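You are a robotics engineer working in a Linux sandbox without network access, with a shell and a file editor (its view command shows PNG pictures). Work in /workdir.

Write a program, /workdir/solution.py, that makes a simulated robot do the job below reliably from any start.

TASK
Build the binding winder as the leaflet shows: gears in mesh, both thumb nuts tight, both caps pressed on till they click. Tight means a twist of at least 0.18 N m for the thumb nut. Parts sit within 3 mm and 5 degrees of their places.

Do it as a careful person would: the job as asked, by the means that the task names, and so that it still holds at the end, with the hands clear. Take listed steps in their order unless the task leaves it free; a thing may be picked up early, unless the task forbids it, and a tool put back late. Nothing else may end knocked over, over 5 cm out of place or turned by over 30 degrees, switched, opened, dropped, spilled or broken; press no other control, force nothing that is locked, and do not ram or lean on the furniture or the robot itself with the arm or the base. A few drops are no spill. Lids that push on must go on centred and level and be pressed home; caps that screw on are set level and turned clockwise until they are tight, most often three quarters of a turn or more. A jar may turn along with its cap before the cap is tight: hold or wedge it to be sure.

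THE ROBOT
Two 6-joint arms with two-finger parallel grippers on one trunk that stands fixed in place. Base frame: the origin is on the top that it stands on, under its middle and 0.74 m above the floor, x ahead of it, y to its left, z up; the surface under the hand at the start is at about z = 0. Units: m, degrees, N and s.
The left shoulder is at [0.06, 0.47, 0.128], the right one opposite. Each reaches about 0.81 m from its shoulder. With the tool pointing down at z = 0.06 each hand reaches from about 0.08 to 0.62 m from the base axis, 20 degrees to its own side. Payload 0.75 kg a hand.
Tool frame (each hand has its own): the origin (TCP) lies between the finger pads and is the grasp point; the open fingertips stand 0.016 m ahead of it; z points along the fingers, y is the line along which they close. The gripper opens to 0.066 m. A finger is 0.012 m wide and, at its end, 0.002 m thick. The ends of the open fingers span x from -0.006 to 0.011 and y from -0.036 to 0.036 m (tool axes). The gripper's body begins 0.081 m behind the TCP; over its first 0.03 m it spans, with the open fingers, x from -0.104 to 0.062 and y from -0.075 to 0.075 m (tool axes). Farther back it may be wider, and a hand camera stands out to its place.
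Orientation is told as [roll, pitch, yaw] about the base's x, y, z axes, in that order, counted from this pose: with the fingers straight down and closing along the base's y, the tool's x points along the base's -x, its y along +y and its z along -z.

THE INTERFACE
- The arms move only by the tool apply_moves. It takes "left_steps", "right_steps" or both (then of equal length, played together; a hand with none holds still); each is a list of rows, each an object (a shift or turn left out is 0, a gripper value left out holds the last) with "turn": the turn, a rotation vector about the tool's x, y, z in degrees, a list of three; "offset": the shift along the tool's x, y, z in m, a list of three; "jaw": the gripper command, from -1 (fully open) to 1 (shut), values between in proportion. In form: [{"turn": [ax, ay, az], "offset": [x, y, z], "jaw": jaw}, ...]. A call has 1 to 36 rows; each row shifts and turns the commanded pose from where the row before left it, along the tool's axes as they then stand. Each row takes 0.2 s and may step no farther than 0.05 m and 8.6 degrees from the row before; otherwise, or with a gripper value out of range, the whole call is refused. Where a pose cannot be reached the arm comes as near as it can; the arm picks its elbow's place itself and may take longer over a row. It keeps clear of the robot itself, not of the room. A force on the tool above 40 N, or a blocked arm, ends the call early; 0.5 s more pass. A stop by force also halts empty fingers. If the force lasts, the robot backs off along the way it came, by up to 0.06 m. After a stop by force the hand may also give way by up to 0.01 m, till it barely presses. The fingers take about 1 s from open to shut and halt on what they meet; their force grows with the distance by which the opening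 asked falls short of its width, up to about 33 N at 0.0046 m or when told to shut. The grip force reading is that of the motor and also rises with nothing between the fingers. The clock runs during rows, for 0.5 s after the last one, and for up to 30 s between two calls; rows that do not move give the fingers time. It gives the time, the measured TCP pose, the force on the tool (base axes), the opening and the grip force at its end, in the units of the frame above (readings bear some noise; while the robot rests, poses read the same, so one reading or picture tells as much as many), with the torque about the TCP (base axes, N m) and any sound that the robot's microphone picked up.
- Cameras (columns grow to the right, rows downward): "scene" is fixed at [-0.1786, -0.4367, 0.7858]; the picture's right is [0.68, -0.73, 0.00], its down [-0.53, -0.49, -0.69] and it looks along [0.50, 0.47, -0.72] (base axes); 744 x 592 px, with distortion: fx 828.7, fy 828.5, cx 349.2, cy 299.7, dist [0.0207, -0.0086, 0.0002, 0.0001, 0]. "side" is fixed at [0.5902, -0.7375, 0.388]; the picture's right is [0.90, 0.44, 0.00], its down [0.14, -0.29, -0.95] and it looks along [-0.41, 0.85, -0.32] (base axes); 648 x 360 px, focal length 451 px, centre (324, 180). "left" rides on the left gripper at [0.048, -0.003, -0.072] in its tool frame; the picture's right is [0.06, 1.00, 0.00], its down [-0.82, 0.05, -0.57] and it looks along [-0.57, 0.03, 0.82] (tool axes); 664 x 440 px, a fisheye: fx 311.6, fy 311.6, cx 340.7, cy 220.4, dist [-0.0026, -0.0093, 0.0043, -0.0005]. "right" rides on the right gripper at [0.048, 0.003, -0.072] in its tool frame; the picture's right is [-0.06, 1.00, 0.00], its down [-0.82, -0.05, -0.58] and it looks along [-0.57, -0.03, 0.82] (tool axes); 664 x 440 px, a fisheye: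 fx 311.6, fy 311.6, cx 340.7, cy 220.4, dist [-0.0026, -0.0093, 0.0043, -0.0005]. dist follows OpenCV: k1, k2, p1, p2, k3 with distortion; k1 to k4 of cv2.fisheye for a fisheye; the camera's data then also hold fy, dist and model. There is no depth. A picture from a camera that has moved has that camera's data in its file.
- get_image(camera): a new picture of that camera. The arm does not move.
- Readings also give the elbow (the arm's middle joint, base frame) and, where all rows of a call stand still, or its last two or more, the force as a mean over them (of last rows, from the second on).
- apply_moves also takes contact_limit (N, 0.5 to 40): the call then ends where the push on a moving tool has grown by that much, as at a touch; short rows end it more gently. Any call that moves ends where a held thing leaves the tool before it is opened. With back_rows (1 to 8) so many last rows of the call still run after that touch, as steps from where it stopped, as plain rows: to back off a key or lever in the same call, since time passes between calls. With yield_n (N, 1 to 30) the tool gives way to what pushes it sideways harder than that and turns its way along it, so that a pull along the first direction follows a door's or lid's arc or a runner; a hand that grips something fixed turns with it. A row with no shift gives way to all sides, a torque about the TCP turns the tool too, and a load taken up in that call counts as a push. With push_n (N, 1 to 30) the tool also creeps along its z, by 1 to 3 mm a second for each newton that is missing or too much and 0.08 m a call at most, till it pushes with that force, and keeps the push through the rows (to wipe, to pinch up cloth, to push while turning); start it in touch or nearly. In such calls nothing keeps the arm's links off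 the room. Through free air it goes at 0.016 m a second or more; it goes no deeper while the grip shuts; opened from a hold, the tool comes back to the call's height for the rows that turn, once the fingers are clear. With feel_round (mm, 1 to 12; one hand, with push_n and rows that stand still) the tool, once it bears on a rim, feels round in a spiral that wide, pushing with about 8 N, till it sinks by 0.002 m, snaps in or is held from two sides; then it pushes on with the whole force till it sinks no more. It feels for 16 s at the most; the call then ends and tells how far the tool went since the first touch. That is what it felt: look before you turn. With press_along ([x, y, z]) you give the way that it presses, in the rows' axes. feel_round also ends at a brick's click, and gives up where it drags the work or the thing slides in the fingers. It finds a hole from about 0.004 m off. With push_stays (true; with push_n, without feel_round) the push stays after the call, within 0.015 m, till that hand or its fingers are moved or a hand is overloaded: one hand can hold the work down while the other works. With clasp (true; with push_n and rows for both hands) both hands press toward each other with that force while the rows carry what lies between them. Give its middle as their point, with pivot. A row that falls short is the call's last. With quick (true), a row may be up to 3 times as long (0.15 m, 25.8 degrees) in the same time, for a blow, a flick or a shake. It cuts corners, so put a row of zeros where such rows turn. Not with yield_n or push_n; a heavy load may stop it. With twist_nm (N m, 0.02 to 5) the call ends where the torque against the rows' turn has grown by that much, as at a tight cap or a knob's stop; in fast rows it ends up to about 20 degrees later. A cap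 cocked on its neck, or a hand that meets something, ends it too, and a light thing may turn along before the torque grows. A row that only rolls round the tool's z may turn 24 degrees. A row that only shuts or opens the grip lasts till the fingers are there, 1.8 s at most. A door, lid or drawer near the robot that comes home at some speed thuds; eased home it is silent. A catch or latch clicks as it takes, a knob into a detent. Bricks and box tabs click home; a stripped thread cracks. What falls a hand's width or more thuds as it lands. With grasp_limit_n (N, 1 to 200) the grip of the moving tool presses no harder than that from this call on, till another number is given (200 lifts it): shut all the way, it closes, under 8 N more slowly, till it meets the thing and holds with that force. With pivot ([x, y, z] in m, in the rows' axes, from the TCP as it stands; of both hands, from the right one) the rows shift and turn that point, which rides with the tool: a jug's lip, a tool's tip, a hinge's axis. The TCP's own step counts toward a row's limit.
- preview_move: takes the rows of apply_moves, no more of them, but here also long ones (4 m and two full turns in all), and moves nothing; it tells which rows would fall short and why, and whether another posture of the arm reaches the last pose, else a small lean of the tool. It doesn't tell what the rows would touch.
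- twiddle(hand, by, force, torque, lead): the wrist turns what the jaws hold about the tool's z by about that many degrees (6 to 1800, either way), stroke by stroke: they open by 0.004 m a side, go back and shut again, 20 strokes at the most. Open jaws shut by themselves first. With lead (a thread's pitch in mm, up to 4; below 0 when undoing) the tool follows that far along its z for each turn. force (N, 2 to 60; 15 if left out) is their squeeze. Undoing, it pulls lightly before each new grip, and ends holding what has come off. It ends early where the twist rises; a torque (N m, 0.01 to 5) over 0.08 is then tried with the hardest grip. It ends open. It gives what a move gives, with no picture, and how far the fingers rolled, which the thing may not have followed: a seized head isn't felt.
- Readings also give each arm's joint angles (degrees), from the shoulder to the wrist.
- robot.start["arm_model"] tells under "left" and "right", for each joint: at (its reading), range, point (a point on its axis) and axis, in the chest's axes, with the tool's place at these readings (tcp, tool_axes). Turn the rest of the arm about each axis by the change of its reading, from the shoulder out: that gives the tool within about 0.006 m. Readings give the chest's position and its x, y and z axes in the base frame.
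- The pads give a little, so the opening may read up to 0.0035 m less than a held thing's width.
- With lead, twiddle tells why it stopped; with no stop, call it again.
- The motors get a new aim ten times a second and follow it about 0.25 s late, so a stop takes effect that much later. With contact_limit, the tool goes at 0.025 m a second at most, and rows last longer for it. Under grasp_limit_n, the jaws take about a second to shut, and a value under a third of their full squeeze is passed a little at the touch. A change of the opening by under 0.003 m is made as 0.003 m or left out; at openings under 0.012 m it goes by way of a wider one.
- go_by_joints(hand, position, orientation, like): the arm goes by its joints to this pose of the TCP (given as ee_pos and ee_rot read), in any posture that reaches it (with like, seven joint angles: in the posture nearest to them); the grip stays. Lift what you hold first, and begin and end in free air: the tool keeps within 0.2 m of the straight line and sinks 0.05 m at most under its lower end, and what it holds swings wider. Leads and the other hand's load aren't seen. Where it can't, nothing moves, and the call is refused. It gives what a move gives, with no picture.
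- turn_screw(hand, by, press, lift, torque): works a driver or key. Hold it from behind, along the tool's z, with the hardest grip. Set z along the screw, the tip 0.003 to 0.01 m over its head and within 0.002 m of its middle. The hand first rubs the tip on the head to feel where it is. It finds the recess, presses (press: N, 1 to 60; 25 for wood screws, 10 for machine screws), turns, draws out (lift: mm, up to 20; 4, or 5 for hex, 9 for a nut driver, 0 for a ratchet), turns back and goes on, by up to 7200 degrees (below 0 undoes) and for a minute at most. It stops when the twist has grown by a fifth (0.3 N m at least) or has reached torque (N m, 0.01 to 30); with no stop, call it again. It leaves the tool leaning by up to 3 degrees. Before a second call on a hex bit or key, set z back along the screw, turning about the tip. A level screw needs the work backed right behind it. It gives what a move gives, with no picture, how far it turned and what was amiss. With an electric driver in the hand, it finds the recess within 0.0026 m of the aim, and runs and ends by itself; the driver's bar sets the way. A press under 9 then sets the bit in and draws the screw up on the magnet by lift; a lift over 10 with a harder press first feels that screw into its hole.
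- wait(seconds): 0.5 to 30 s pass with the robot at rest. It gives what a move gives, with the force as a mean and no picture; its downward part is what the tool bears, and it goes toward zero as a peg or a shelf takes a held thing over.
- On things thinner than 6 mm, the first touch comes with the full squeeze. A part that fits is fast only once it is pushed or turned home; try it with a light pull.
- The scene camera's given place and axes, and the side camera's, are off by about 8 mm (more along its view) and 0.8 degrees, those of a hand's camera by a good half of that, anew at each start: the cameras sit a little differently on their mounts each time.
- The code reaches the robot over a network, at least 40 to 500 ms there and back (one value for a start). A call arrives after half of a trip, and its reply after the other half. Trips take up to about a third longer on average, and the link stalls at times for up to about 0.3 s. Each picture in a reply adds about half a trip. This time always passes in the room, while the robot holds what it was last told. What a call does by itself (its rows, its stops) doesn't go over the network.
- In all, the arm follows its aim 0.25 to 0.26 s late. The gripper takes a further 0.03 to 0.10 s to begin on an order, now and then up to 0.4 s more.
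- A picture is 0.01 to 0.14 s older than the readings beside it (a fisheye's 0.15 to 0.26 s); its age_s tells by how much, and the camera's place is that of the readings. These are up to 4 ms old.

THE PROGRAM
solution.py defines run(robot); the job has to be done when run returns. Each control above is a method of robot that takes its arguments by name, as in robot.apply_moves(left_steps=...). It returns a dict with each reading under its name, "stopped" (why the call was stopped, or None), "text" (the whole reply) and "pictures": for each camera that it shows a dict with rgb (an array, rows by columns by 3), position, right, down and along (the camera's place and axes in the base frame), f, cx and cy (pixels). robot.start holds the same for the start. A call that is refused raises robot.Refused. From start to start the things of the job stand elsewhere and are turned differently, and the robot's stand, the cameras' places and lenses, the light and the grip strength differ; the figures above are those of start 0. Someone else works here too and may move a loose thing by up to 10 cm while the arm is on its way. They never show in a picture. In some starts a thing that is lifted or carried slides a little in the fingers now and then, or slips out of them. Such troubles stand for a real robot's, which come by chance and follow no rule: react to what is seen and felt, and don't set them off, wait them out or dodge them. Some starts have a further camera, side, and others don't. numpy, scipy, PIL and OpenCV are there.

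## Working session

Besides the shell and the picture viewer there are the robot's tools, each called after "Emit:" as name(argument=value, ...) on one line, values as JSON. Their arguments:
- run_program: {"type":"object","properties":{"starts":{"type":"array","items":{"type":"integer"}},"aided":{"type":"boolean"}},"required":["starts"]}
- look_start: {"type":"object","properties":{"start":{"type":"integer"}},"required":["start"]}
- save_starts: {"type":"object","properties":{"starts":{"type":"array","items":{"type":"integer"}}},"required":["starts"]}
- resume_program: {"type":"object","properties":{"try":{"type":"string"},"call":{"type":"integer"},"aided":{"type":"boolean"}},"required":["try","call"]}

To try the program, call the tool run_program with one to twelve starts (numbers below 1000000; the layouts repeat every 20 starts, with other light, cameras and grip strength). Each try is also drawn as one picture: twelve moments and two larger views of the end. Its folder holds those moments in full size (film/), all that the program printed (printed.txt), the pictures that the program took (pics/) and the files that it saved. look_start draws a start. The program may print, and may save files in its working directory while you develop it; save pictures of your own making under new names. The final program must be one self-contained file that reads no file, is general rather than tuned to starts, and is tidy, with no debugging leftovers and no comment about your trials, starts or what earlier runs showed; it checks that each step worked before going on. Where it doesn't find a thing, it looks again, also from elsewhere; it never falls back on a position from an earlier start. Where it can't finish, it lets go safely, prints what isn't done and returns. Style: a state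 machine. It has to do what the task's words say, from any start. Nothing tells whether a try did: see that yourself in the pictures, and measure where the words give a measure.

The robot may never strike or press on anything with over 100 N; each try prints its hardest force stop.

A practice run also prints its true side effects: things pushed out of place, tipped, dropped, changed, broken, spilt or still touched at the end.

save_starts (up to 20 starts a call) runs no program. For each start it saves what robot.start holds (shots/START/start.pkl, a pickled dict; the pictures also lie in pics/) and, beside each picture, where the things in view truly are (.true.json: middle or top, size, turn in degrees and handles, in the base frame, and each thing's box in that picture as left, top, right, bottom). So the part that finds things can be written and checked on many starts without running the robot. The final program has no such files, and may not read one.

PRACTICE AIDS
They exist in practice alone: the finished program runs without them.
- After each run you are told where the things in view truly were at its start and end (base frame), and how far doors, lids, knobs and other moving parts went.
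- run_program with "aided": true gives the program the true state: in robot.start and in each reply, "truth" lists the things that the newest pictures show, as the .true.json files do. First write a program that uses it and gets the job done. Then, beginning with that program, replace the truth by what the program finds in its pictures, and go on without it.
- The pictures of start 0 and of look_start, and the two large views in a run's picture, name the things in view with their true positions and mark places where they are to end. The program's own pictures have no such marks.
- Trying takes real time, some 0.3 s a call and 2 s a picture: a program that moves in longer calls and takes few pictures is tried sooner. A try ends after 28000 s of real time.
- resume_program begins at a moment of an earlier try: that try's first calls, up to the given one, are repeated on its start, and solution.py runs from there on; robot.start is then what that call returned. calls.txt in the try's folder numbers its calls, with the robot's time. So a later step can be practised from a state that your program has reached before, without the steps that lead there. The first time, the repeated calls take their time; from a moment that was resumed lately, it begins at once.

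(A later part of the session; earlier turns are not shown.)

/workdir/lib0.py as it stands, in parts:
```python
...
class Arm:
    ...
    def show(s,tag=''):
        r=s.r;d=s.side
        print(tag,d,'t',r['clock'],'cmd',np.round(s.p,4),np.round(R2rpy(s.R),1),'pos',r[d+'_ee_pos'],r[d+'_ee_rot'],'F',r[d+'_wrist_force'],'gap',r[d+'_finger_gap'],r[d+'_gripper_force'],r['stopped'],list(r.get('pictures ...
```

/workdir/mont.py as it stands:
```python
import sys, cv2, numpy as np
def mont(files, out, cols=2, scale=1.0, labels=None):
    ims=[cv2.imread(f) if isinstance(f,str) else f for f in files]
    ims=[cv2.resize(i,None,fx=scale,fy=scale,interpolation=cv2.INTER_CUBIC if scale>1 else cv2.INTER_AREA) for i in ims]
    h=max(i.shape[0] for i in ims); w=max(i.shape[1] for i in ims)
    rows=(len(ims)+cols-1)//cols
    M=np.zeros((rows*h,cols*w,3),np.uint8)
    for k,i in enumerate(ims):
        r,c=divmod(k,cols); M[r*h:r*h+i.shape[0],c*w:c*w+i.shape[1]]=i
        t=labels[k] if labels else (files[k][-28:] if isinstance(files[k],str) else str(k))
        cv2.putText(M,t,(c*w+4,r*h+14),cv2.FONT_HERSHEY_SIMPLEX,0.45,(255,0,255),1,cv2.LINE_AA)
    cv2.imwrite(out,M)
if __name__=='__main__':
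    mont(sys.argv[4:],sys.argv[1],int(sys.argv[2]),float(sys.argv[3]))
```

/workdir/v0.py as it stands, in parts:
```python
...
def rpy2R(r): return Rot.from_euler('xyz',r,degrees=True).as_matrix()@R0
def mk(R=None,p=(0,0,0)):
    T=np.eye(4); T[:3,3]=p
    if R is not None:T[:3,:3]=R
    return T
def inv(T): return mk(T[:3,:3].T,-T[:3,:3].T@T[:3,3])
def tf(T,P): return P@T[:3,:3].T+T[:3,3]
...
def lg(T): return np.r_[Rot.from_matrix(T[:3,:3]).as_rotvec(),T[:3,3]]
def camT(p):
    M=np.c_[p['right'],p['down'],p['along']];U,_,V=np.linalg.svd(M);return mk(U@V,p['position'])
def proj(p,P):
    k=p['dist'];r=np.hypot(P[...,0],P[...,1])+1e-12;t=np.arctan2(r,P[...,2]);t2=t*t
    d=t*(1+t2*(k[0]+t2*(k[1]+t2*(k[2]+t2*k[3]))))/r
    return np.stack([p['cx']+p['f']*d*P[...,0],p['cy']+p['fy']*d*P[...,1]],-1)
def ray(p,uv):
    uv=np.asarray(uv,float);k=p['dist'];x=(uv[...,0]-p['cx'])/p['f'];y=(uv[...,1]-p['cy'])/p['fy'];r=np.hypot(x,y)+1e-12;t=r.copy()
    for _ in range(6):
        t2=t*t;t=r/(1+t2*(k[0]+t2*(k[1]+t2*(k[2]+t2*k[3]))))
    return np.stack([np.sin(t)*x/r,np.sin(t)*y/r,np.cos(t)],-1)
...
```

View /workdir/view/a.png

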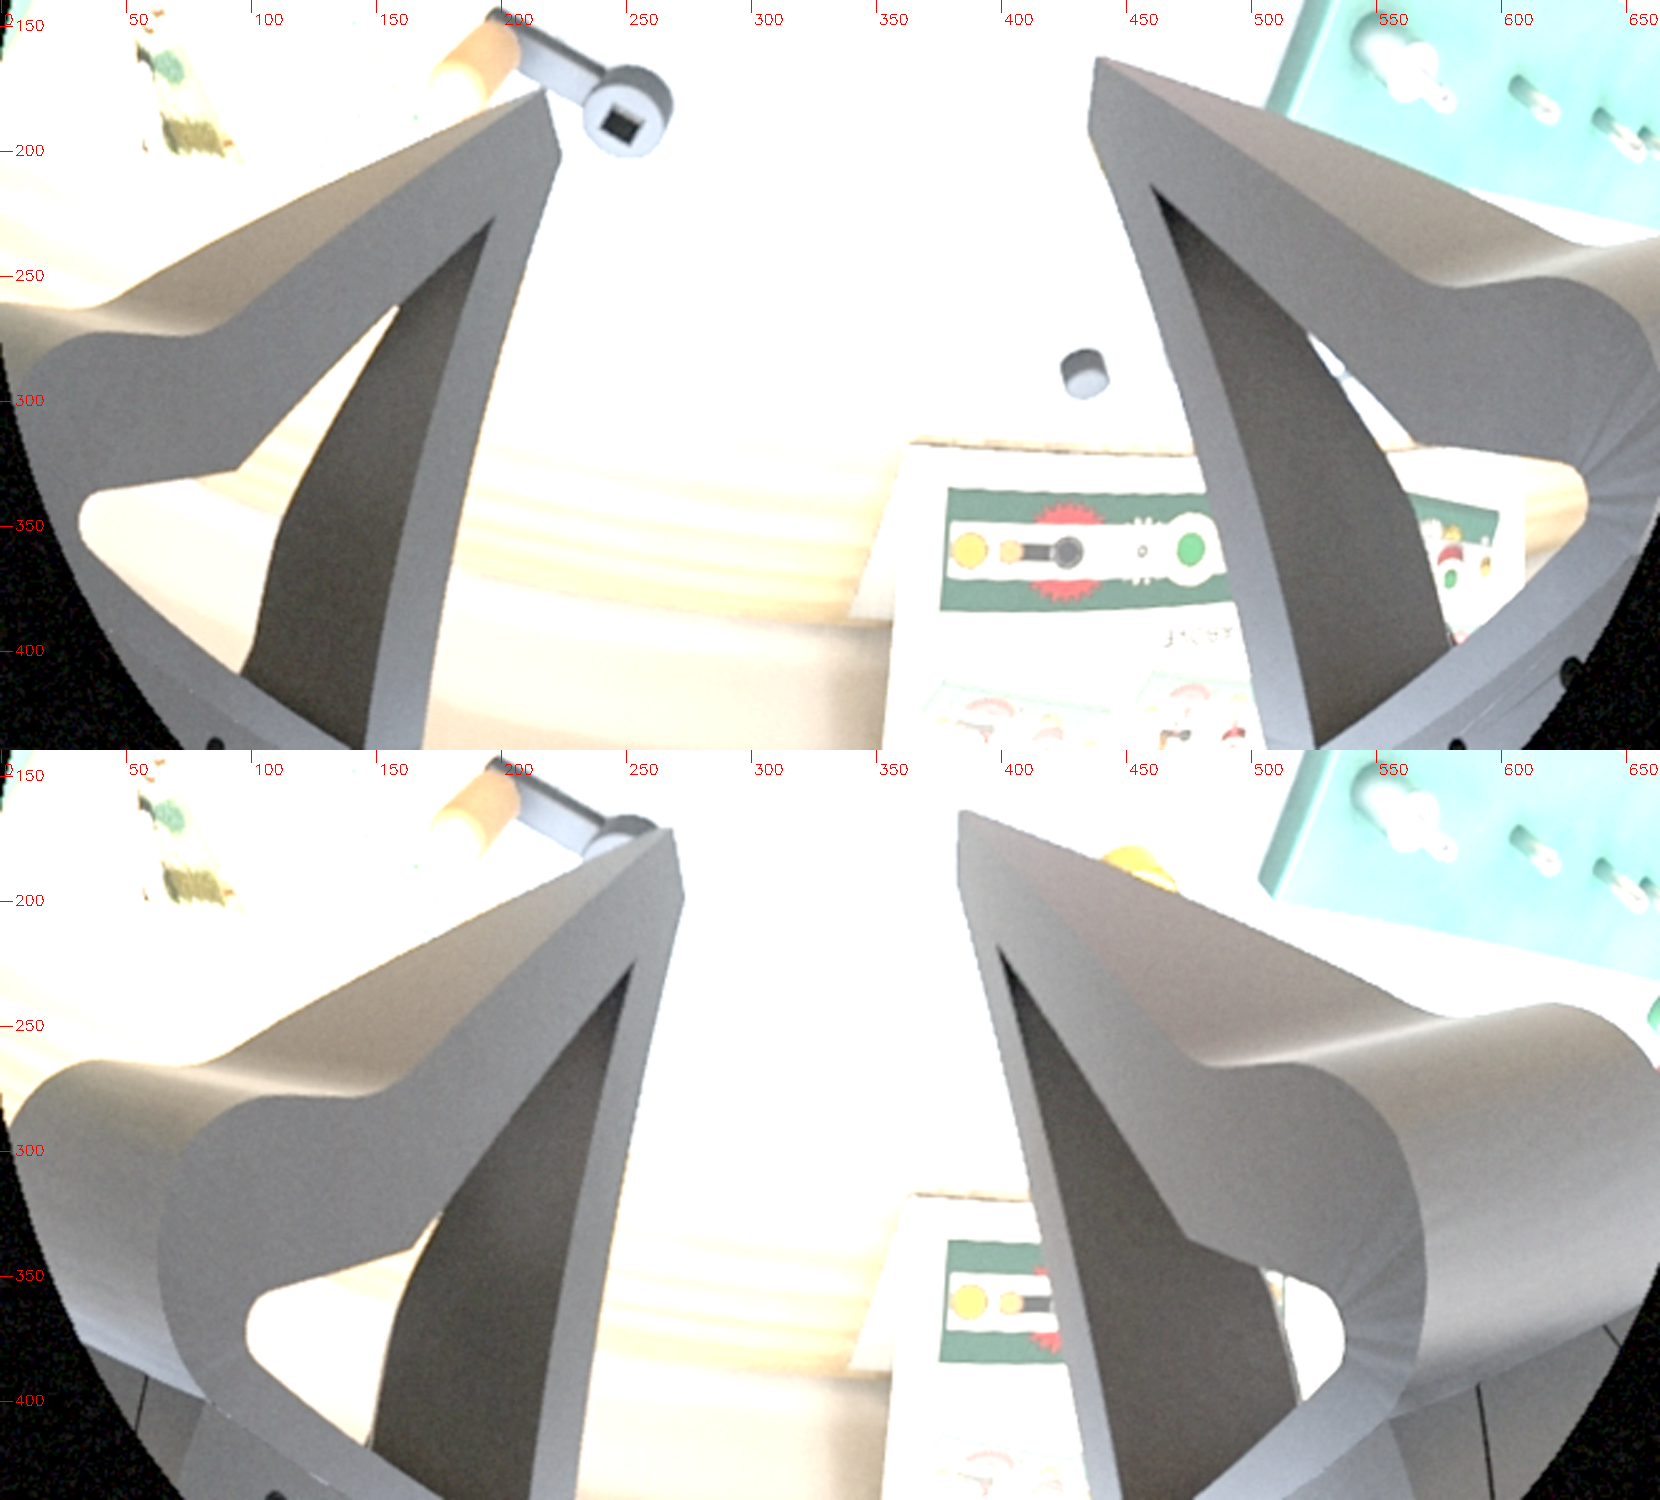

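```bash
cd /workdir; python3 - <<'E'
from v0 import *
D=pickle.load(open('runs/004_start0/log.pkl','rb'));L=D['log']
np.set_printoptions(precision=1,suppress=True,linewidth=200)
def mount(l):
    r=l['read'];s=l['side'];return inv(mk(rpy2R(r[s+'_ee_rot']),r[s+'_ee_pos']))@camT(l['pic'])
print((mount(L[45])*1000));print(mount(L[0])*1000)
def bp(l,uv,y):
    M=mount(l);d=M[:3,:3]@ray(l['pic'],uv);return (M[:3,3]+d*(y-M[1,3])/d[1])*1000
def U(x,y,k): return np.array([x/2.5-.5,(y-750*k)/2.5+140-.5])
# (picture45 left, right),(picture47 left,right)
pts={'tipnear':[(545,90),(1099,58),(671,829),(960,811)],'tipfar':[(561,155),(1088,128),(684,897),(958,884)],'apex':[(496,214),(1150,181),(636,958),(996,942)],
'knee':[(237,469),(1415,444),(411,1250),(1187,1239)],'valley':[(205,336),(1440,288),(375,1097),(1205,1066)],'win':[(80,520),(1588,503),(246,1332),(1345,1337)],'low':[(428,749),(1272,749),(576,1499),(1090,1499)],'lowin':[(364,749),(1314,745),(530,1499),(1122,1499)]}
M=mount(L[45])
for n,q in pts.items():
    print(n,bp(L[45],U(*q[0],0),-.033),bp(L[45],U(*q[1],0),.033),bp(L[47],U(*q[2],1),-.01645),bp(L[47],U(*q[3],1),.01645))
    # triangulate: the two fingers at two openings = four views
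    from scipy.optimize import least_squares
    def f(x): return np.concatenate([proj(L[45]['pic'],tf(inv(M),np.array([x[0],sg*(g+x[1])+x[3],x[2]])))-U(*qq,k) for qq,k,sg,g in zip(q,(0,0,1,1),(-1,1,-1,1),(.03305,.03305,.01645,.01645))])
    r=least_squares(f,[0,0,0,0]);print('    ',r.x*1000,np.abs(r.fun).max())
# finger tip per start
for s in range(0,20,2):
    d=pickle.load(open(f'shots/{s}/start.pkl','rb'))
    out=[]
    for side in('left','right'):
        p=d['pictures'][side];M=inv(mk(rpy2R(d[side+'_ee_rot']),d[side+'_ee_pos']))@camT(p)
        out+=[M[:3,3]*1000,np.degrees(lg(M)[:3]),p['cx'],p['cy']]
    print(s,*out)
ims=[np.mean([pickle.load(open(f'shots/{s}/start.pkl','rb'))['pictures'][side]['rgb'] for s in range(20)],0) for side in('left','right')]
cv2.imwrite('view/a.png',np.hstack(ims)[...,::-1].astype(np.uint8))
E
```

```text
[[ -60.8 -818.1 -571.8   47.8]
 [ 998.1  -51.1  -33.     3.8]
 [  -2.2 -572.7  819.7  -72.2]
 [   0.     0.     0.  1000. ]]
[[  59.6 -816.6 -574.1   47.7]
 [ 998.2   49.4   33.3   -2.8]
 [   1.2 -575.1  818.1  -71.1]
 [   0.     0.     0.  1000. ]]
tipnear [ 13.  -33.    2.8] [ 6.6 33.  16.2] [ 16.6 -16.4  -4.9] [-2.4 16.4 36. ]
     [ 9.8  0.5  9.6 -2.9] 0.3427901887500866
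tipfar [  4.7 -33.    2.3] [-4.7 33.  17.9] [  8.9 -16.4  -5. ] [-16.4  16.4  37.8]
     [ 0.1  0.5  9.8 -3.1] 0.5988344357820097
apex [  9.  -33.  -15.6] [ 2.4 33.  -6.1] [ 13.6 -16.4 -22.3] [-2.7 16.4  1. ]
     [ 3.6  2.1 -7.9 -2.9] 0.970477725061329
knee [ 19.  -33.  -54.3] [ 15.8  33.  -52.4] [ 23.8 -16.4 -57.1] [ 18.2  16.4 -53.6]
     [ 11.7   6.4 -49.9  -2.7] 0.7288504843522787
valley [ 25.9 -33.  -50.5] [ 23.9  33.  -48.5] [ 29.7 -16.4 -54.1] [ 25.8  16.4 -50. ]
     [ 20.4   6.7 -45.1  -2.6] 0.6939498981525958
win [ 26.4 -33.  -63.9] [ 24.3  33.  -63.1] [ 30.2 -16.4 -65.1] [ 27.4  16.4 -63.9]
     [ 20.    8.1 -61.4  -2.6] 1.031253805462427
low [-10. -33. -61.] [-14.5  33.  -60.9] [  1.1 -16.4 -60.9] [-10.3  16.4 -58.3]
     [-24.5   7.  -56.8  -2.7] 8.181224288424232
lowin [ -1.8 -33.  -64. ] [ -7.3  33.  -62.9] [  7.4 -16.4 -62.8] [ -1.6  16.4 -60.6]
     [-16.5   7.8 -59.4  -3. ] 7.989731875155599
0 [ 47.8  -2.5 -71.7] [-28.1 -26.4  83.7] 340.7 220.4 [ 47.9   3.1 -71.9] [-26.9 -28.5  90.3] 340.7 220.4
2 [ 46.9  -3.  -71.7] [-28.1 -26.5  83.6] 340.7 220.4 [ 47.2   3.1 -71.7] [-26.9 -28.5  90.2] 340.7 220.4
4 [ 47.1  -2.7 -71.4] [-28.  -26.5  83.7] 340.7 220.4 [ 47.8   3.4 -71.3] [-26.8 -28.6  90.2] 340.7 220.4
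6 [ 46.5  -3.1 -71.6] [-28.1 -26.6  83.7] 340.7 220.4 [ 46.8   3.2 -71.8] [-26.9 -28.6  90.3] 340.7 220.4
8 [ 48.2  -3.  -71.5] [-28.1 -26.6  83.6] 340.7 220.4 [ 47.8   2.6 -71.4] [-26.9 -28.6  90.2] 340.7 220.4
10 [ 47.   -2.6 -71.4] [-28.2 -26.4  83.7] 340.7 220.4 [ 47.6   3.5 -71.4] [-26.9 -28.6  90.2] 340.7 220.4
12 [ 47.1  -2.9 -71.5] [-28.1 -26.4  83.6] 340.7 220.4 [ 47.    3.2 -71.5] [-26.8 -28.5  90.2] 340.7 220.4
14 [ 47.4  -2.  -71.3] [-28.2 -26.5  83.5] 340.7 220.4 [ 47.7   3.4 -71.8] [-26.9 -28.5  90.1] 340.7 220.4
16 [ 48.3  -3.2 -71.5] [-28.1 -26.4  83.5] 340.7 220.4 [ 47.6   2.3 -71.5] [-26.9 -28.5  90.1] 340.7 220.4
18 [ 48.1  -2.7 -71.5] [-28.2 -26.6  83.5] 340.7 220.4 [ 48.2   2.6 -71.5] [-27.  -28.6  90.2] 340.7 220.4
```

View /workdir/view/a.png

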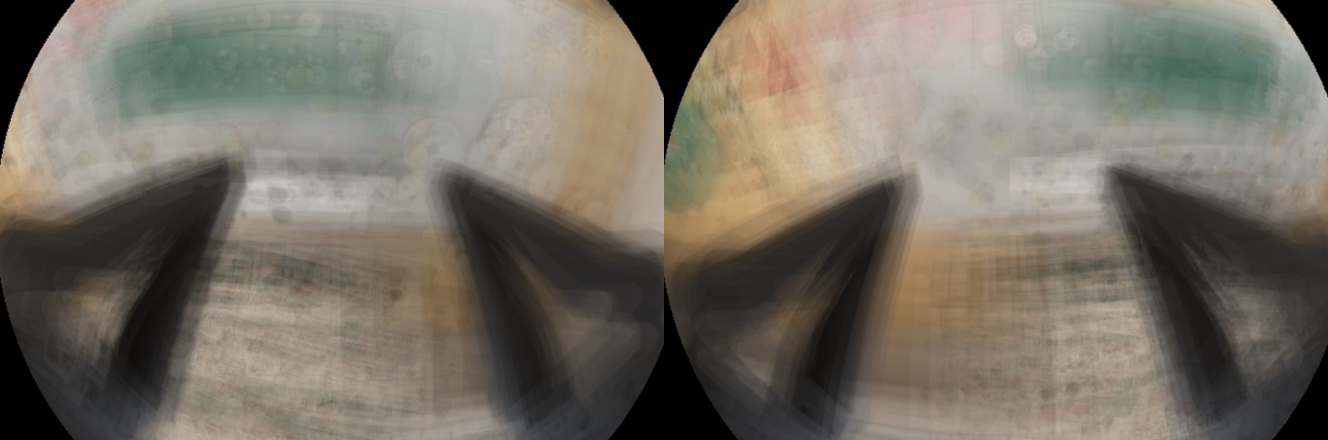

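```bash
cd /workdir; mkdir -p src
cat > src/10_geometry.py <<'E'
import itertools

import cv2
import numpy as np
from scipy.spatial.transform import Rotation

MM = 0.001
DEG = np.pi / 180
UP = np.array([0.0, 0.0, 1.0])
FINGERS_DOWN = np.diag([-1.0, 1.0, -1.0])


# ---------------------------------------------------------------- geometry

def pose(rot=None, pos=(0, 0, 0)):
    T = np.eye(4)
    T[:3, 3] = pos
    if rot is not None:
        T[:3, :3] = rot
    return T


def inv(T):
    return pose(T[:3, :3].T, -T[:3, :3].T @ T[:3, 3])


def apply(T, points):
    return np.asarray(points) @ T[:3, :3].T + T[:3, 3]


def turn(vector):
    return Rotation.from_rotvec(vector).as_matrix()


def turn_of(rot):
    return Rotation.from_matrix(rot).as_rotvec()


def nudge(x):
    """The pose of a six-vector: a rotation vector, then a shift."""
    return pose(turn(x[:3]), x[3:6])


def nudge_of(T):
    return np.r_[turn_of(T[:3, :3]), T[:3, 3]]


def upright(x=0.0, y=0.0, z=0.0, yaw=0.0):
    return pose(turn(UP * yaw), (x, y, z))


def yaw_of(T):
    return np.arctan2(T[1, 0] - T[0, 1], T[0, 0] + T[1, 1])


def tilt_of(T):
    return np.arccos(min(1.0, abs(T[2, 2])))


def wrap(angle, period=2 * np.pi):
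    return (angle + period / 2) % period - period / 2


def norm(v):
    return np.linalg.norm(v, axis=-1)


def unit(v):
    return v / (norm(v)[..., None] + 1e-12)


def dot(a, b):
    return (a * b).sum(-1)


def stiffness(angles, shifts):
    """The information matrix of a pose known to so many degrees and mm."""
    spread = np.r_[np.broadcast_to(angles, 3) * DEG, np.broadcast_to(shifts, 3) * MM]
    return np.diag(spread ** -2.0)


E
cat > src/20_shapes.py <<'E'
# ---------------------------------------------------------------- shapes
# A thing is a stack of upright prisms. Their dimensions are given in mm.

class Prism:
    """An outline drawn up from z0 to z1, with rims rounded by `fillet`."""

    def __init__(self, z0, z1, at=(0, 0), fillet=0.0, hole=False, rims="tbs", paint=None):
        self.z0, self.z1, self.fillet = z0 * MM, z1 * MM, fillet * MM
        self.at = np.array([at[0], at[1], 0.0]) * MM
        self.hole, self.paint = hole, paint
        self.rims = "t" if hole and rims else rims

    def trace(self, starts, ends, counts):
        """Samples the straight sides of an anticlockwise outline."""
        points, normals = [], []
        for a, b, n in zip(starts, ends, counts):
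            points.append(a + (b - a) * (np.arange(n)[:, None] + 0.5) / n)
            normals.append(np.tile(unit(np.array([b[1] - a[1], a[0] - b[0]])), (n, 1)))
        self.points = np.pad(np.vstack(points), ((0, 0), (0, 1))) + self.at
        self.normals = np.pad(np.vstack(normals), ((0, 0), (0, 1)))

    def upright_edges(self, eye):
        return np.zeros((0, 3)), np.zeros((0, 3))

    def edges(self, eye):
        """Points on the edges that face the eye: place, tangent, way out, and whether on the outline."""
        out = []
        side = -self.normals if self.hole else self.normals
        along = np.cross(UP, side)
        for rim, z, way in (("t", self.z1, 1.0), ("b", self.z0, -1.0)):
            if rim not in self.rims and rim.upper() not in self.rims:
                continue
            core = self.points - self.fillet * side + UP * (z - way * self.fillet)
            faces = dot(side, eye - core) > 0
            grazing = unit(np.cross(along, eye - core))
            grazing *= np.sign(dot(grazing, side + way * UP))[:, None]
            outline = ~faces if rim == "t" else faces
            bulge = np.where(outline[:, None], grazing, (side + UP) * np.sqrt(0.5))
            keep = outline | (rim == "t" and rim in self.rims)
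            way_out = np.where(outline[:, None], grazing, side - UP)
            out.append((core + self.fillet * bulge, along, way_out, outline, keep))
        if "s" in self.rims:
            feet, way_out = self.upright_edges(eye)
            n = max(2, int(round((self.z1 - self.z0) / (2 * MM))))
            heights = np.linspace(self.z0 + self.fillet, self.z1 - self.fillet, n + 2)[1:-1]
            points = (feet[:, None] + heights[:, None] * UP).reshape(-1, 3)
            yes = np.ones(len(points), bool)
            out.append((points, np.tile(UP, (len(points), 1)), np.repeat(way_out, n, 0), yes, yes))
        return out

    def crossed(self, points, eye):
        """Which of the points have this prism between them and the eye."""
        rise = eye[2] - points[:, 2]
        rise = np.where(np.abs(rise) < 1e-6, 1e-6, rise)
        slack = 0.25 * MM + 0.3 * self.fillet
        a = np.clip((self.z0 + slack - points[:, 2]) / rise, 0, 1)
        b = np.clip((self.z1 - slack - points[:, 2]) / rise, 0, 1)
        step = (eye - points)[:, :2]
        start = (points - self.at)[:, :2]
        nearest = -dot(start, step) / (dot(step, step) + 1e-12)
        low, high = np.minimum(a, b), np.maximum(a, b)
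        gap = norm(start + np.clip(nearest, low, high)[:, None] * step)
        hit = (high > low) & (gap < self.reach - slack)
        if not isinstance(self, Disc) and hit.any():
            share = low[hit, None] + (high - low)[hit, None] * np.linspace(0, 1, 9)
            hit[hit] = self.inside(start[hit, None] + share[..., None] * step[hit, None], slack).any(1)
        return hit


class Disc(Prism):
    def __init__(self, diameter, z0, z1, count=None, **kw):
        super().__init__(z0, z1, **kw)
        self.reach = diameter * MM / 2
        angles = np.linspace(0, 2 * np.pi, count or int(np.clip(2 * diameter, 16, 72)), endpoint=False)
        self.normals = np.c_[np.cos(angles), np.sin(angles), 0 * angles]
        self.points = self.at + self.reach * self.normals

    def inside(self, xy, slack):
        return norm(xy) < self.reach - slack

    def upright_edges(self, eye):
        away = (eye - self.at)[:2]
        spread = np.arccos(min(1.0, self.reach / (norm(away) + 1e-9)))
        angles = np.arctan2(away[1], away[0]) + np.array([-spread, spread])
        way_out = np.c_[np.cos(angles), np.sin(angles), 0 * angles]
        return self.at + self.reach * way_out, way_out


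class Block(Prism):
    def __init__(self, length, width, z0, z1, counts=None, **kw):
        super().__init__(z0, z1, **kw)
        self.half = np.array([length, width]) * MM / 2
        self.reach = norm(self.half)
        self.corners = np.array([[-1, -1], [1, -1], [1, 1], [-1, 1]]) * self.half
        counts = counts or [int(np.clip(size / 2, 5, 70)) for size in (length, width)]
        self.trace(self.corners, np.roll(self.corners, -1, 0), list(counts) * 2)

    def inside(self, xy, slack):
        return (np.abs(xy) < self.half - slack).all(-1)

    def upright_edges(self, eye):
        feet = np.pad(self.corners, ((0, 0), (0, 1)))
        way_out = unit(np.cross(UP, eye - self.at - feet))
        return feet + self.at, way_out * np.sign(dot(way_out, feet))[:, None]


class Teeth(Prism):
    """A toothed wheel; `flank` holds radius and half width at a tooth's root, middle and tip."""

    def __init__(self, number, flank, z0, z1, **kw):
        super().__init__(z0, z1, **kw)
        self.pitch = 2 * np.pi / number
        self.flank = np.reshape(flank, (3, 2)) * MM
        self.reach = self.flank[2, 0]
        tooth = np.vstack([self.flank * (1, -1), self.flank[::-1]])
        corners = np.vstack([tooth @ turn(UP * self.pitch * k)[:2, :2].T for k in range(number)])
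        self.trace(corners, np.roll(corners, -1, 0), [1] * len(corners))

    def inside(self, xy, slack):
        angle, radius = wrap(np.arctan2(xy[..., 1], xy[..., 0]), self.pitch), norm(xy)
        width = np.interp(radius * np.cos(angle), *self.flank.T, left=1.0, right=0.0)
        return radius * np.abs(np.sin(angle)) < width - slack


class Edges:
    """Points on edges with their tangents, outward ways, kinds and weights."""
    STEP, LINE, DARK = 0, 1, 2

    def __init__(self, points, along, out, kind=0, weight=1.0):
        self.points, self.along, self.out = points, along, out
        self.kind = np.broadcast_to(kind, len(points))
        self.weight = np.broadcast_to(weight, len(points))

    def __len__(self):
        return len(self.points)

    def __getitem__(self, keep):
        return Edges(self.points[keep], self.along[keep], self.out[keep], self.kind[keep], self.weight[keep])

    def moved(self, T):
        rot = T[:3, :3].T
        return Edges(apply(T, self.points), self.along @ rot, self.out @ rot, self.kind, self.weight)

    @staticmethod
    def join(groups):
        return Edges(*(np.concatenate([getattr(g, name) for g in groups])
                       for name in ("points", "along", "out", "kind", "weight")))


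class Solid:
    def __init__(self, *prisms):
        self.prisms = prisms
        self.height = max(p.z1 for p in prisms)
        self.reach = max(norm(p.at) + p.reach for p in prisms)

    def hides(self, points, eye):
        hidden = np.zeros(len(points), bool)
        for prism in self.prisms:
            if not prism.hole:
                hidden |= prism.crossed(points, eye)
        return hidden

    def all_edges(self, eye):
        parts = [part for prism in self.prisms for part in prism.edges(eye)]
        points, along, out, outline, keep = (np.concatenate(column) for column in zip(*parts))
        return Edges(points, along, out, Edges.STEP, np.where(outline, 1.0, 0.6)), keep

    def edges(self, eye):
        edges, keep = self.all_edges(eye)
        edges = edges[keep]
        return edges[~self.hides(edges.points, eye)]


E
cat > src/30_view.py <<'E'
# ---------------------------------------------------------------- pictures

class View:
    """One picture with its lens and with the camera's pose in the base frame."""

    def __init__(self, picture):
        self.data = picture
        self.rgb = np.asarray(picture["rgb"], np.float32)
        self.tone = np.log(cv2.GaussianBlur(self.rgb, (0, 0), 0.6) + 25.0)
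        self.focal = np.array([picture["f"], picture.get("fy", picture["f"])])
        self.centre = np.array([picture["cx"], picture["cy"]])
        self.fisheye = picture.get("model") == "fisheye"
        self.dist = np.asarray(picture.get("dist", np.zeros(5)), float)
        u, _, v = np.linalg.svd(np.c_[picture["right"], picture["down"], picture["along"]])
        self.pose = pose(u @ v, picture["position"])
        rows, columns = np.indices(self.rgb.shape[:2])
        self.clear = np.zeros(self.rgb.shape[:2], bool)
        self.clear[3:-3, 3:-3] = True
        if self.fisheye:
            self.clear &= np.hypot(columns - self.centre[0], rows - self.centre[1]) < 1.05 * self.focal[0]
        self.free = self.clear.copy()

    def stretch(self, angle):
        k, a = self.dist, angle * angle
        return 1 + a * (k[0] + a * (k[1] + a * (k[2] + a * k[3])))

    def project(self, points):
        """Pixels of points that are given in the camera's frame."""
        xy, z = points[..., :2], points[..., 2]
        if self.fisheye:
            radius = norm(xy) + 1e-12
            angle = np.minimum(np.arctan2(radius, z), 1.6)
            return self.centre + self.focal * xy * (angle * self.stretch(angle) / radius)[..., None]
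        xy = xy / np.maximum(z, 1e-3)[..., None]
        square = np.minimum(dot(xy, xy), 1.0)[..., None]
        return self.centre + self.focal * xy * (1 + square * (self.dist[0] + square * self.dist[1]))

    def pixels(self, points):
        """Pixels of points that are given in the base frame."""
        return self.project(apply(inv(self.pose), points))

    def rays(self, pixels):
        """Lines of sight in the camera's frame."""
        xy = (np.asarray(pixels, float) - self.centre) / self.focal
        bent = norm(xy) + 1e-12
        angle = bent
        for _ in range(4):
            angle = bent / (self.stretch(angle) if self.fisheye else
                            1 + angle ** 2 * (self.dist[0] + angle ** 2 * self.dist[1]))
        angle = angle if self.fisheye else np.arctan(angle)
        return np.concatenate([xy * (np.sin(angle) / bent)[..., None], np.cos(angle)[..., None]], -1)

    def on_level(self, pixels, z):
        """Where the lines of sight meet the level z."""
        rays = self.rays(pixels) @ self.pose[:3, :3].T
        return self.pose[:3, 3] + rays * ((z - self.pose[2, 3]) / np.minimum(rays[..., 2], -1e-3))[..., None]

    @staticmethod
    def sample(image, pixels):
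        flat = np.float32(pixels).reshape(-1, 2)
        padded = np.pad(flat, ((0, -len(flat) % 256 + 256), (0, 0))).reshape(-1, 256, 2)
        values = cv2.remap(image, padded, None, cv2.INTER_LINEAR, borderMode=cv2.BORDER_REPLICATE)
        return values.reshape((-1,) + image.shape[2:])[:len(flat)].reshape(pixels.shape[:-1] + image.shape[2:])

    @staticmethod
    def within(mask, pixels):
        column = np.clip(np.rint(pixels[..., 0]), 0, mask.shape[1] - 1).astype(int)
        row = np.clip(np.rint(pixels[..., 1]), 0, mask.shape[0] - 1).astype(int)
        return mask[row, column]

    def trace(self, edges):
        """Pixels and outward unit normals of edges that are given in the camera's frame."""
        pixels = self.project(edges.points)
        along = unit(self.project(edges.points + 1e-4 * edges.along) - pixels)
        normals = along[..., ::-1] * (1, -1)
        flip = dot(normals, self.project(edges.points + 1e-4 * edges.out) - pixels) < 0
        return pixels, np.where(flip[..., None], -normals, normals)

    def probe(self, pixels, normals, kind, reach):
        """Looks across each edge; gives the offsets and merits of the best few marks on that line."""
        step = 0.5 if reach <= 8 else 1.0
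        offsets = np.arange(-reach - 4 * step, reach + 4.1 * step, step)
        line = pixels[:, None] + offsets[:, None] * normals[:, None]
        aside = (normals[:, ::-1] * (1, -1))[:, None]
        profile = sum(self.sample(self.tone, line + k * aside) for k in (-1, 0, 1)) / 3
        slope = (profile[:, 4:-2] - profile[:, 2:-4]) / (2 * step)
        grey = profile.mean(2)
        dip = np.minimum(grey[:, :-6], grey[:, 6:]) * 0.5 + (grey[:, :-6] + grey[:, 6:]) * 0.25 - grey[:, 3:-3]
        strength = np.choose(kind[:, None], [norm(slope) / 0.06, dip / 0.012, slope.mean(2) / 0.04])
        left, middle, right = strength[:, :-2], strength[:, 1:-1], strength[:, 2:]
        peak = np.where((middle > left) & (middle >= right) & (middle > 0.25), middle, 0.0)
        peak[(kind[:, None] == Edges.LINE) & (peak > 12)] = 0.0
        best = np.argsort(-peak, 1)[:, :4]
        left, middle, right, peak = (np.take_along_axis(a, best, 1) for a in (left, middle, right, peak))
        fine = 0.5 * (left - right) / np.minimum(left + right - 2 * middle, -1e-9)
        return offsets[4:-4][best] + step * np.clip(fine, -1, 1), peak ** 2 / (1 + peak ** 2) * (1 + peak) ** 0.25


class Fit:
    """A pose found by laying a model's edges on the pictures' edges."""

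    def __init__(self, sights, start, prior, reaches=(8, 4, 2), centre=None):
        """`sights` pairs each view with the camera's pose and with a function that gives the model's edges for
        an eye. The pose is drawn towards `centre` as hard as the information matrix `prior` says."""
        self.pose = start
        centre = start if centre is None else centre
        for reach in reaches:
            marks = [self.collect(view, camera, source, reach) for view, camera, source in sights]
            for scale in np.geomspace(0.7 * reach, max(0.25 * reach, 0.6), 5):
                self.information, push = prior.copy(), prior @ nudge_of(inv(self.pose) @ centre)
                for mark in marks:
                    slope, miss, weight = self.compare(*mark, scale)[:3]
                    weight = weight / max(0.8, 0.5 * scale) ** 2
                    self.information += (slope * weight[:, None]).T @ slope
                    push += slope.T @ (weight * miss)
                self.pose = self.pose @ nudge(np.linalg.solve(self.information, push))
        _, self.miss, weight, merit, self.kind = (np.concatenate(c) for c in zip(*(self.compare(*m, 0.8) for m in marks)))
        self.hits = (np.abs(self.miss) < 1.0) & (merit > 0.15)
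        self.count = len(self.hits)
        self.share = self.hits.sum() / max(self.count, 1)

    def collect(self, view, camera, source, reach):
        relative = inv(camera) @ self.pose
        edges = source(inv(relative)[:3, 3])
        pixels, normals = view.trace(edges.moved(relative))
        keep = view.within(view.free, pixels)
        edges, pixels, normals = edges[keep], pixels[keep], normals[keep]
        offsets, merits = view.probe(pixels, normals, edges.kind, reach)
        return view, camera, edges, normals, dot(pixels, normals)[:, None] + offsets, merits

    def compare(self, view, camera, edges, normals, marks, merits, scale):
        relative = inv(camera) @ self.pose
        points = apply(relative, edges.points)
        place = dot(view.project(points), normals)
        misses = marks - place[:, None]
        best = np.argmax(merits / (1 + (misses / scale) ** 2), 1)[:, None]
        miss, merit = (np.take_along_axis(a, best, 1)[:, 0] for a in (misses, merits))
        weight = edges.weight * np.minimum(merit, 1.0) / (1 + (miss / scale) ** 2) ** 2
        shift = np.stack([dot(view.project(points + 1e-5 * axis), normals) - place
                          for axis in relative[:3, :3].T], 1) / 1e-5
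        return np.c_[np.cross(edges.points, shift), shift], miss, weight, merit, edges.kind

    def spread(self, point=(0, 0, 0)):
        """How unsure the place of one of the model's points is."""
        lever = np.c_[np.cross(np.eye(3), point).T, np.eye(3)]
        return np.sqrt(np.trace(lever @ np.linalg.solve(self.information, lever.T)))


E
cat > dev.py <<'E'
import glob,pickle,sys,time,json
for _f in sorted(glob.glob('/workdir/src/*.py')): exec(compile(open(_f).read(),_f,'exec'))
from mont import mont
np.set_printoptions(precision=2,suppress=True,linewidth=200)
def rpy2R(r): return Rotation.from_euler('xyz',r,degrees=True).as_matrix()@FINGERS_DOWN
def six(T): x=nudge_of(T); return np.r_[x[:3]/DEG,x[3:]/MM]
def draw(view,edges_cam,im=None,k=1,col=(255,0,255),crop=None):
    if im is None: im=cv2.resize(view.rgb[...,::-1].astype(np.uint8),None,fx=k,fy=k,interpolation=cv2.INTER_CUBIC)
    px,n=view.trace(edges_cam)
    for p,q in zip(px,n):
        if not view.within(view.clear,p): continue
        t=q[::-1]*(1,-1)*0.5
        a=((p+.5-t)*k-.5)*16;b=((p+.5+t)*k-.5)*16
        cv2.line(im,tuple(a.astype(int)),tuple(b.astype(int)),col if view.within(view.free,p) else (120,120,120),1,cv2.LINE_AA,4)
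    return im
E
cat > cal_finger.py <<'E'
from dev import *
from scipy.optimize import least_squares
D=pickle.load(open('runs/004_start0/log.pkl','rb'));L=D['log']
# polylines (x, outward y, z) mm ; sign of outward normal given by a reference "inside" point
V={'tn':(9.8,.5,9.6),'tf':(0.1,.5,9.8),'f1':(-2.5,1.5,-1),'low':(-12,7,-56),'to':(9.8,2.5,9.6),'vo':(19,26,-43),'ap':(4.6,3.5,-20),'kn':(11.7,6.4,-49.9),'w1':(18.5,7.6,-58),'w2':(15,8.3,-63),'w3':(3,8.3,-63)}
def mount_given(p,r,side): return inv(pose(rpy2R(r[side+'_ee_rot']),r[side+'_ee_pos']))@View(p).pose
M=mount_given(L[45]['pic'],L[45]['read'],'right')
def U(x,y,k): return np.array([x/2.5-.5,(y-750*k)/2.5+140-.5])
v=View(L[45]['pic'])
# triangulate lines from hand-picked points: 4 views
def tri(q):
    def f(x): return np.concatenate([v.project(apply(inv(M),np.array([x[0],sg*(g+x[1])-.0029,x[2]])))-U(*qq,k) for qq,k,sg,g in zip(q,(0,0,1,1),(-1,1,-1,1),(.03305,.03305,.01645,.01645)) if qq is not None])
    r=least_squares(f,[0,0,0]);return r.x*1000,np.abs(r.fun).max()
print('valley outer',tri([(95,310),(1580,243),(195,1066),(1440,1016)]))
print('hump outer',tri([None,None,(0,1130),None])) 
print('far strut kink',tri([(281,524),(1413,506),(398,1310),(1264,1268)]))
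print('win top',tri([(100,490),(1565,464),(270,1291),(1320,1291)]))
print('win bot',tri([(88,548),(1580,527),(256,1363),(1335,1372)]))
print('hump',tri([(100,332),(1545,277),(280,1096),(1280,1063)]))
print('corner',tri([(203,1400),(1392,1418),(203,1400),(1392,1418)][2:] and [None,None,(203,1400),(1392,1418)]))
E
python3 cal_finger.py
```

```text
valley outer (array([ 20.26,  25.35, -42.83]), np.float64(2.646854559262465))
hump outer (array([ 174.8 ,  553.82, -414.22]), np.float64(138.60903812713906))
far strut kink (array([ -9.85,  22.56, -42.49]), np.float64(5.7421214631778525))
win top (array([ 19.46,   8.39, -58.58]), np.float64(3.2291593287791898))
win bot (array([ 18.12,   8.54, -62.11]), np.float64(2.26020465643586))
hump (array([ 26.99,   6.23, -51.89]), np.float64(4.380186520593014))
corner (array([ 18.41,  10.38, -65.2 ]), np.float64(1.1604230589060194))
```

```bash
cd /workdir; cat > cal_finger.py <<'E'
from dev import *
from scipy.optimize import least_squares
D=pickle.load(open('runs/004_start0/log.pkl','rb'));L=D['log']
# segments: a, b, outward direction, samples
S=[[(-0.3,.6,8.5),(-8,2.5,-20),(-1,-1,0),16],[(-8,2.5,-20),(-14,5,-42),(-1,-1,0),14],[(8.8,.5,9.6),(1,.5,9.8),(0,-1,1),10],[(10.1,3.2,8),(19.5,24,-40),(1,0,0),28],
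   [(9.5,5.3,-38),(11.5,6.3,-48.5),(-1,0,0),10],[(12.8,6.7,-51.2),(18.5,8.2,-57.4),(-1,0,-1),10],[(17,8.6,-62.2),(6,8.6,-62.2),(0,0,1),12],[(-5,14,-22),(-9.3,21.5,-40),(1,1,0),12]]
X0=np.array([[s[0],s[1]] for s in S],float)
def edges(X,gap):
    G=[]
    for (a,b),s in zip(X*MM,S):
        n=s[3];P=a+(b-a)*np.linspace(0,1,n)[:,None]
        for sg in(-1,1):
            m=np.array([1,sg,1.]);G.append(Edges((P+[0,gap/2,0])*m,np.tile(unit(b-a)*m,(n,1)),np.tile(unit(np.array(s[2],float))*m,(n,1)),2))
    return Edges.join(G)
NOM={'left':None,'right':None}
items=[]
acc={'left':[],'right':[]}
for s in range(20):
    d=pickle.load(open(f'shots/{s}/start.pkl','rb'))
    for side in('left','right'):
        v=View(d['pictures'][side]);acc[side].append(nudge_of(inv(pose(rpy2R(d[side+'_ee_rot']),d[side+'_ee_pos']))@v.pose));items.append([(s,side),v,d[side+'_finger_gap']])
for side in NOM: NOM[side]=nudge(np.mean(acc[side],0));print(side,six(NOM[side]),np.std(acc[side],0)*1000)
for i in(41,45,46,47,48): items.append([(0,'right'),View(L[i]['pic']),L[i]['read']['right_finger_gap']])
keys=sorted(set(i[0] for i in items));M={k:inv(NOM[k[1]]) for k in keys}
X=X0.copy()
for it in range(4):
    for k in keys:
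        vs=[i for i in items if i[0]==k]
        f=Fit([(v,np.eye(4),(lambda e,g=g:edges(X,g))) for _,v,g in vs],M[k],stiffness(.5,4),(24,12,6,3) if it==0 else (4,2),centre=inv(NOM[k[1]]))
        M[k]=f.pose
        if it==3: print(k,six(inv(f.pose)@inv(NOM[k[1]])),round(f.share,2),np.median(np.abs(f.miss)).round(2))
    obs=[]
    for k,v,g in items:
        e=edges(X,g).moved(M[k]);px,n=v.trace(e);o,m=v.probe(px,n,e.kind,4 if it<2 else 2);b=np.argmax(m/(1+(o/2)**2),1);o=o[np.arange(len(b)),b];m=m[np.arange(len(b)),b]
        obs.append((dot(px,n)+o,n,np.minimum(m,1)*v.within(v.clear,px)))
    from scipy.sparse import lil_matrix
    def res(x):
        Xn=x[:X.size].reshape(X.shape);R=[];Ms={k:M[k]@nudge(x[X.size+6*j:][:6]/1000) for j,k in enumerate(keys)};E={}
        for (k,v,g),(t,n,w) in zip(items,obs):
            if g not in E:E[g]=edges(Xn,g).points
            r=(dot(v.project(apply(Ms[k],E[g])),n)-t);R.append(w*r/np.sqrt(np.sqrt(1+(r/.4)**2))*(3 if k==(0,'right') else 1))
        for k in keys:R.append(six(inv(Ms[k])@inv(NOM[k[1]]))/[.5,.5,.5,3,3,3])
        R.append((Xn-X0).ravel()/6); R.append(dot(Xn-X0,unit(X0[:,1]-X0[:,0])[:,None]).ravel())
        return np.concatenate(R)
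    r=least_squares(res,np.r_[X.ravel(),np.zeros(6*len(keys))],max_nfev=5)
    X=r.x[:X.size].reshape(X.shape)
    for j,k in enumerate(keys):M[k]=M[k]@nudge(r.x[X.size+6*j:][:6]/1000)
print(X.reshape(-1,6))
pickle.dump((X,M,NOM),open('finger.pkl','wb'))
mont([draw(v,edges(X,g).moved(M[k]),k=1.4)[170:] for k,v,g in [items[i] for i in(6,21,-3,-1)]],'view/a.png',2)
E
time python3 cal_finger.py
```

```text
left [-28.09 -26.48  83.61  47.41  -2.78 -71.57] [0.93 1.1  1.01 0.54 0.3  0.18]
right [-26.87 -28.56  90.2   47.52   2.98 -71.59] [0.98 0.87 0.93 0.38 0.39 0.14]
(0, 'left') [-0.12  0.45  0.15  1.91 -3.1  -1.81] 1.0 0.16
(0, 'right') [-0.53  0.25 -0.31  0.82  3.89  0.24] 0.86 0.18
(1, 'left') [ 0.27  0.21  1.32 -4.51 -1.92  1.25] 0.54 0.46
(1, 'right') [ 0.61  0.13  1.83  2.28 -0.87  0.48] 0.52 0.81
(2, 'left') [-1.01  0.   -1.66 -4.07 -1.34  2.02] 0.6 0.49
(2, 'right') [0.05 0.04 0.24 1.38 3.26 1.95] 0.97 0.18
(3, 'left') [-0.8  -0.02 -1.22  1.37 -2.98  0.52] 0.59 0.77
(3, 'right') [ 0.06  0.33 -0.03 -2.55  2.29 -1.71] 1.0 0.13
(4, 'left') [-0.83 -0.4  -1.22  0.55  2.32 -2.16] 0.57 0.46
(4, 'right') [ 0.57  0.16  1.64 -2.33 -1.93  1.97] 0.63 0.41
(5, 'left') [-0.28 -0.09  0.39 -1.84  2.9   2.79] 0.5 0.78
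(5, 'right') [-0.09 -0.19 -0.28 -3.56 -1.77 -0.03] 0.41 1.32
(6, 'left') [ 0.73 -0.16 -0.11 -2.48 -2.7   3.47] 0.96 0.2
(6, 'right') [-0.45 -0.05 -0.51 -0.53 -2.42 -2.39] 0.42 1.09
(7, 'left') [ 0.06 -0.11  0.29  2.06  0.5  -2.9 ] 0.57 0.48
(7, 'right') [-0.06  0.53 -0.36  2.05 -5.07 -1.88] 1.0 0.23
(8, 'left') [ 0.23  0.09 -0.06 -3.37  3.43 -0.01] 0.98 0.15
(8, 'right') [-0.29 -0.09  0.05  5.23 -1.46 -0.68] 0.95 0.14
(9, 'left') [-0.01  0.22  0.48  0.4  -0.89  0.29] 0.53 0.47
(9, 'right') [ 0.48 -0.23  0.09  3.52  2.22 -2.18] 0.58 0.56
(10, 'left') [-0.11  0.   -0.47 -3.64 -0.57  9.33] 0.57 0.28
(10, 'right') [-0.54  0.33 -0.    4.09  0.79 -4.11] 0.95 0.2
(11, 'left') [-0.09 -0.12  1.53 -2.24  2.71  0.33] 0.57 0.55
(11, 'right') [-0.61 -0.01 -0.11 -6.69 -4.23  2.8 ] 0.96 0.17
(12, 'left') [ 0.08  0.01 -0.24 -2.56  1.49 -1.72] 0.99 0.17
(12, 'right') [-0.19 -0.21 -0.25  3.03 -1.08 -3.23] 0.55 0.76
(13, 'left') [-1.13  0.35 -1.48  0.13  1.24  2.18] 0.56 0.56
(13, 'right') [-0.38 -0.86  2.14  0.17  0.27  1.9 ] 0.47 0.95
(14, 'left') [ 0.91 -0.62  0.25  3.23  3.71 -2.42] 0.51 0.93
(14, 'right') [ 0.18 -0.13 -0.27  2.61  2.   -1.08] 0.96 0.15
(15, 'left') [ 0.39  0.35 -0.33 -4.27  1.19  1.  ] 0.97 0.25
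(15, 'right') [ 0.34 -0.26  1.93  1.79  0.92  0.27] 0.54 0.55
(16, 'left') [-0.07  0.24  0.42 -1.35 -0.67  0.83] 0.52 0.64
(16, 'right') [ 0.04 -0.07  0.23 -3.66 -0.42 -1.11] 0.92 0.23
(17, 'left') [-0.2   0.14  0.64  1.84 -0.81 -1.24] 0.56 0.4
(17, 'right') [ 0.03 -0.14  0.15  4.95  1.32 -2.18] 0.96 0.25
(18, 'left') [ 0.27 -0.03  1.87  5.25  1.32  1.75] 0.58 0.38
(18, 'right') [ 0.39 -0.1   1.55  0.74  0.33  0.08] 0.6 0.51
(19, 'left') [ 0.32 -0.31  1.21 -2.11  0.56 -0.94] 0.63 0.52
(19, 'right') [-0.6   0.21 -2.02  2.28 -1.49 -0.51] 0.53 0.73
[[  0.05   0.22   8.23 -10.13   2.98 -19.48]
 [-10.08   2.98 -19.28 -17.72   5.01 -40.79]
 [  8.77   0.02   9.99   0.97   0.01   9.89]
 [ 10.69   3.04   7.95  20.28  23.62 -40.  ]
 [  9.53   5.7  -37.96  11.53   6.73 -48.47]
 [ 13.41   6.61 -50.69  19.31   7.22 -56.95]
 [ 17.     7.84 -61.6    5.99   8.84 -61.28]
 [ -1.6   13.43 -23.03  -8.4   21.39 -40.24]]
real	0m56.272s
user	1m1.072s
sys	0m1.142s
```

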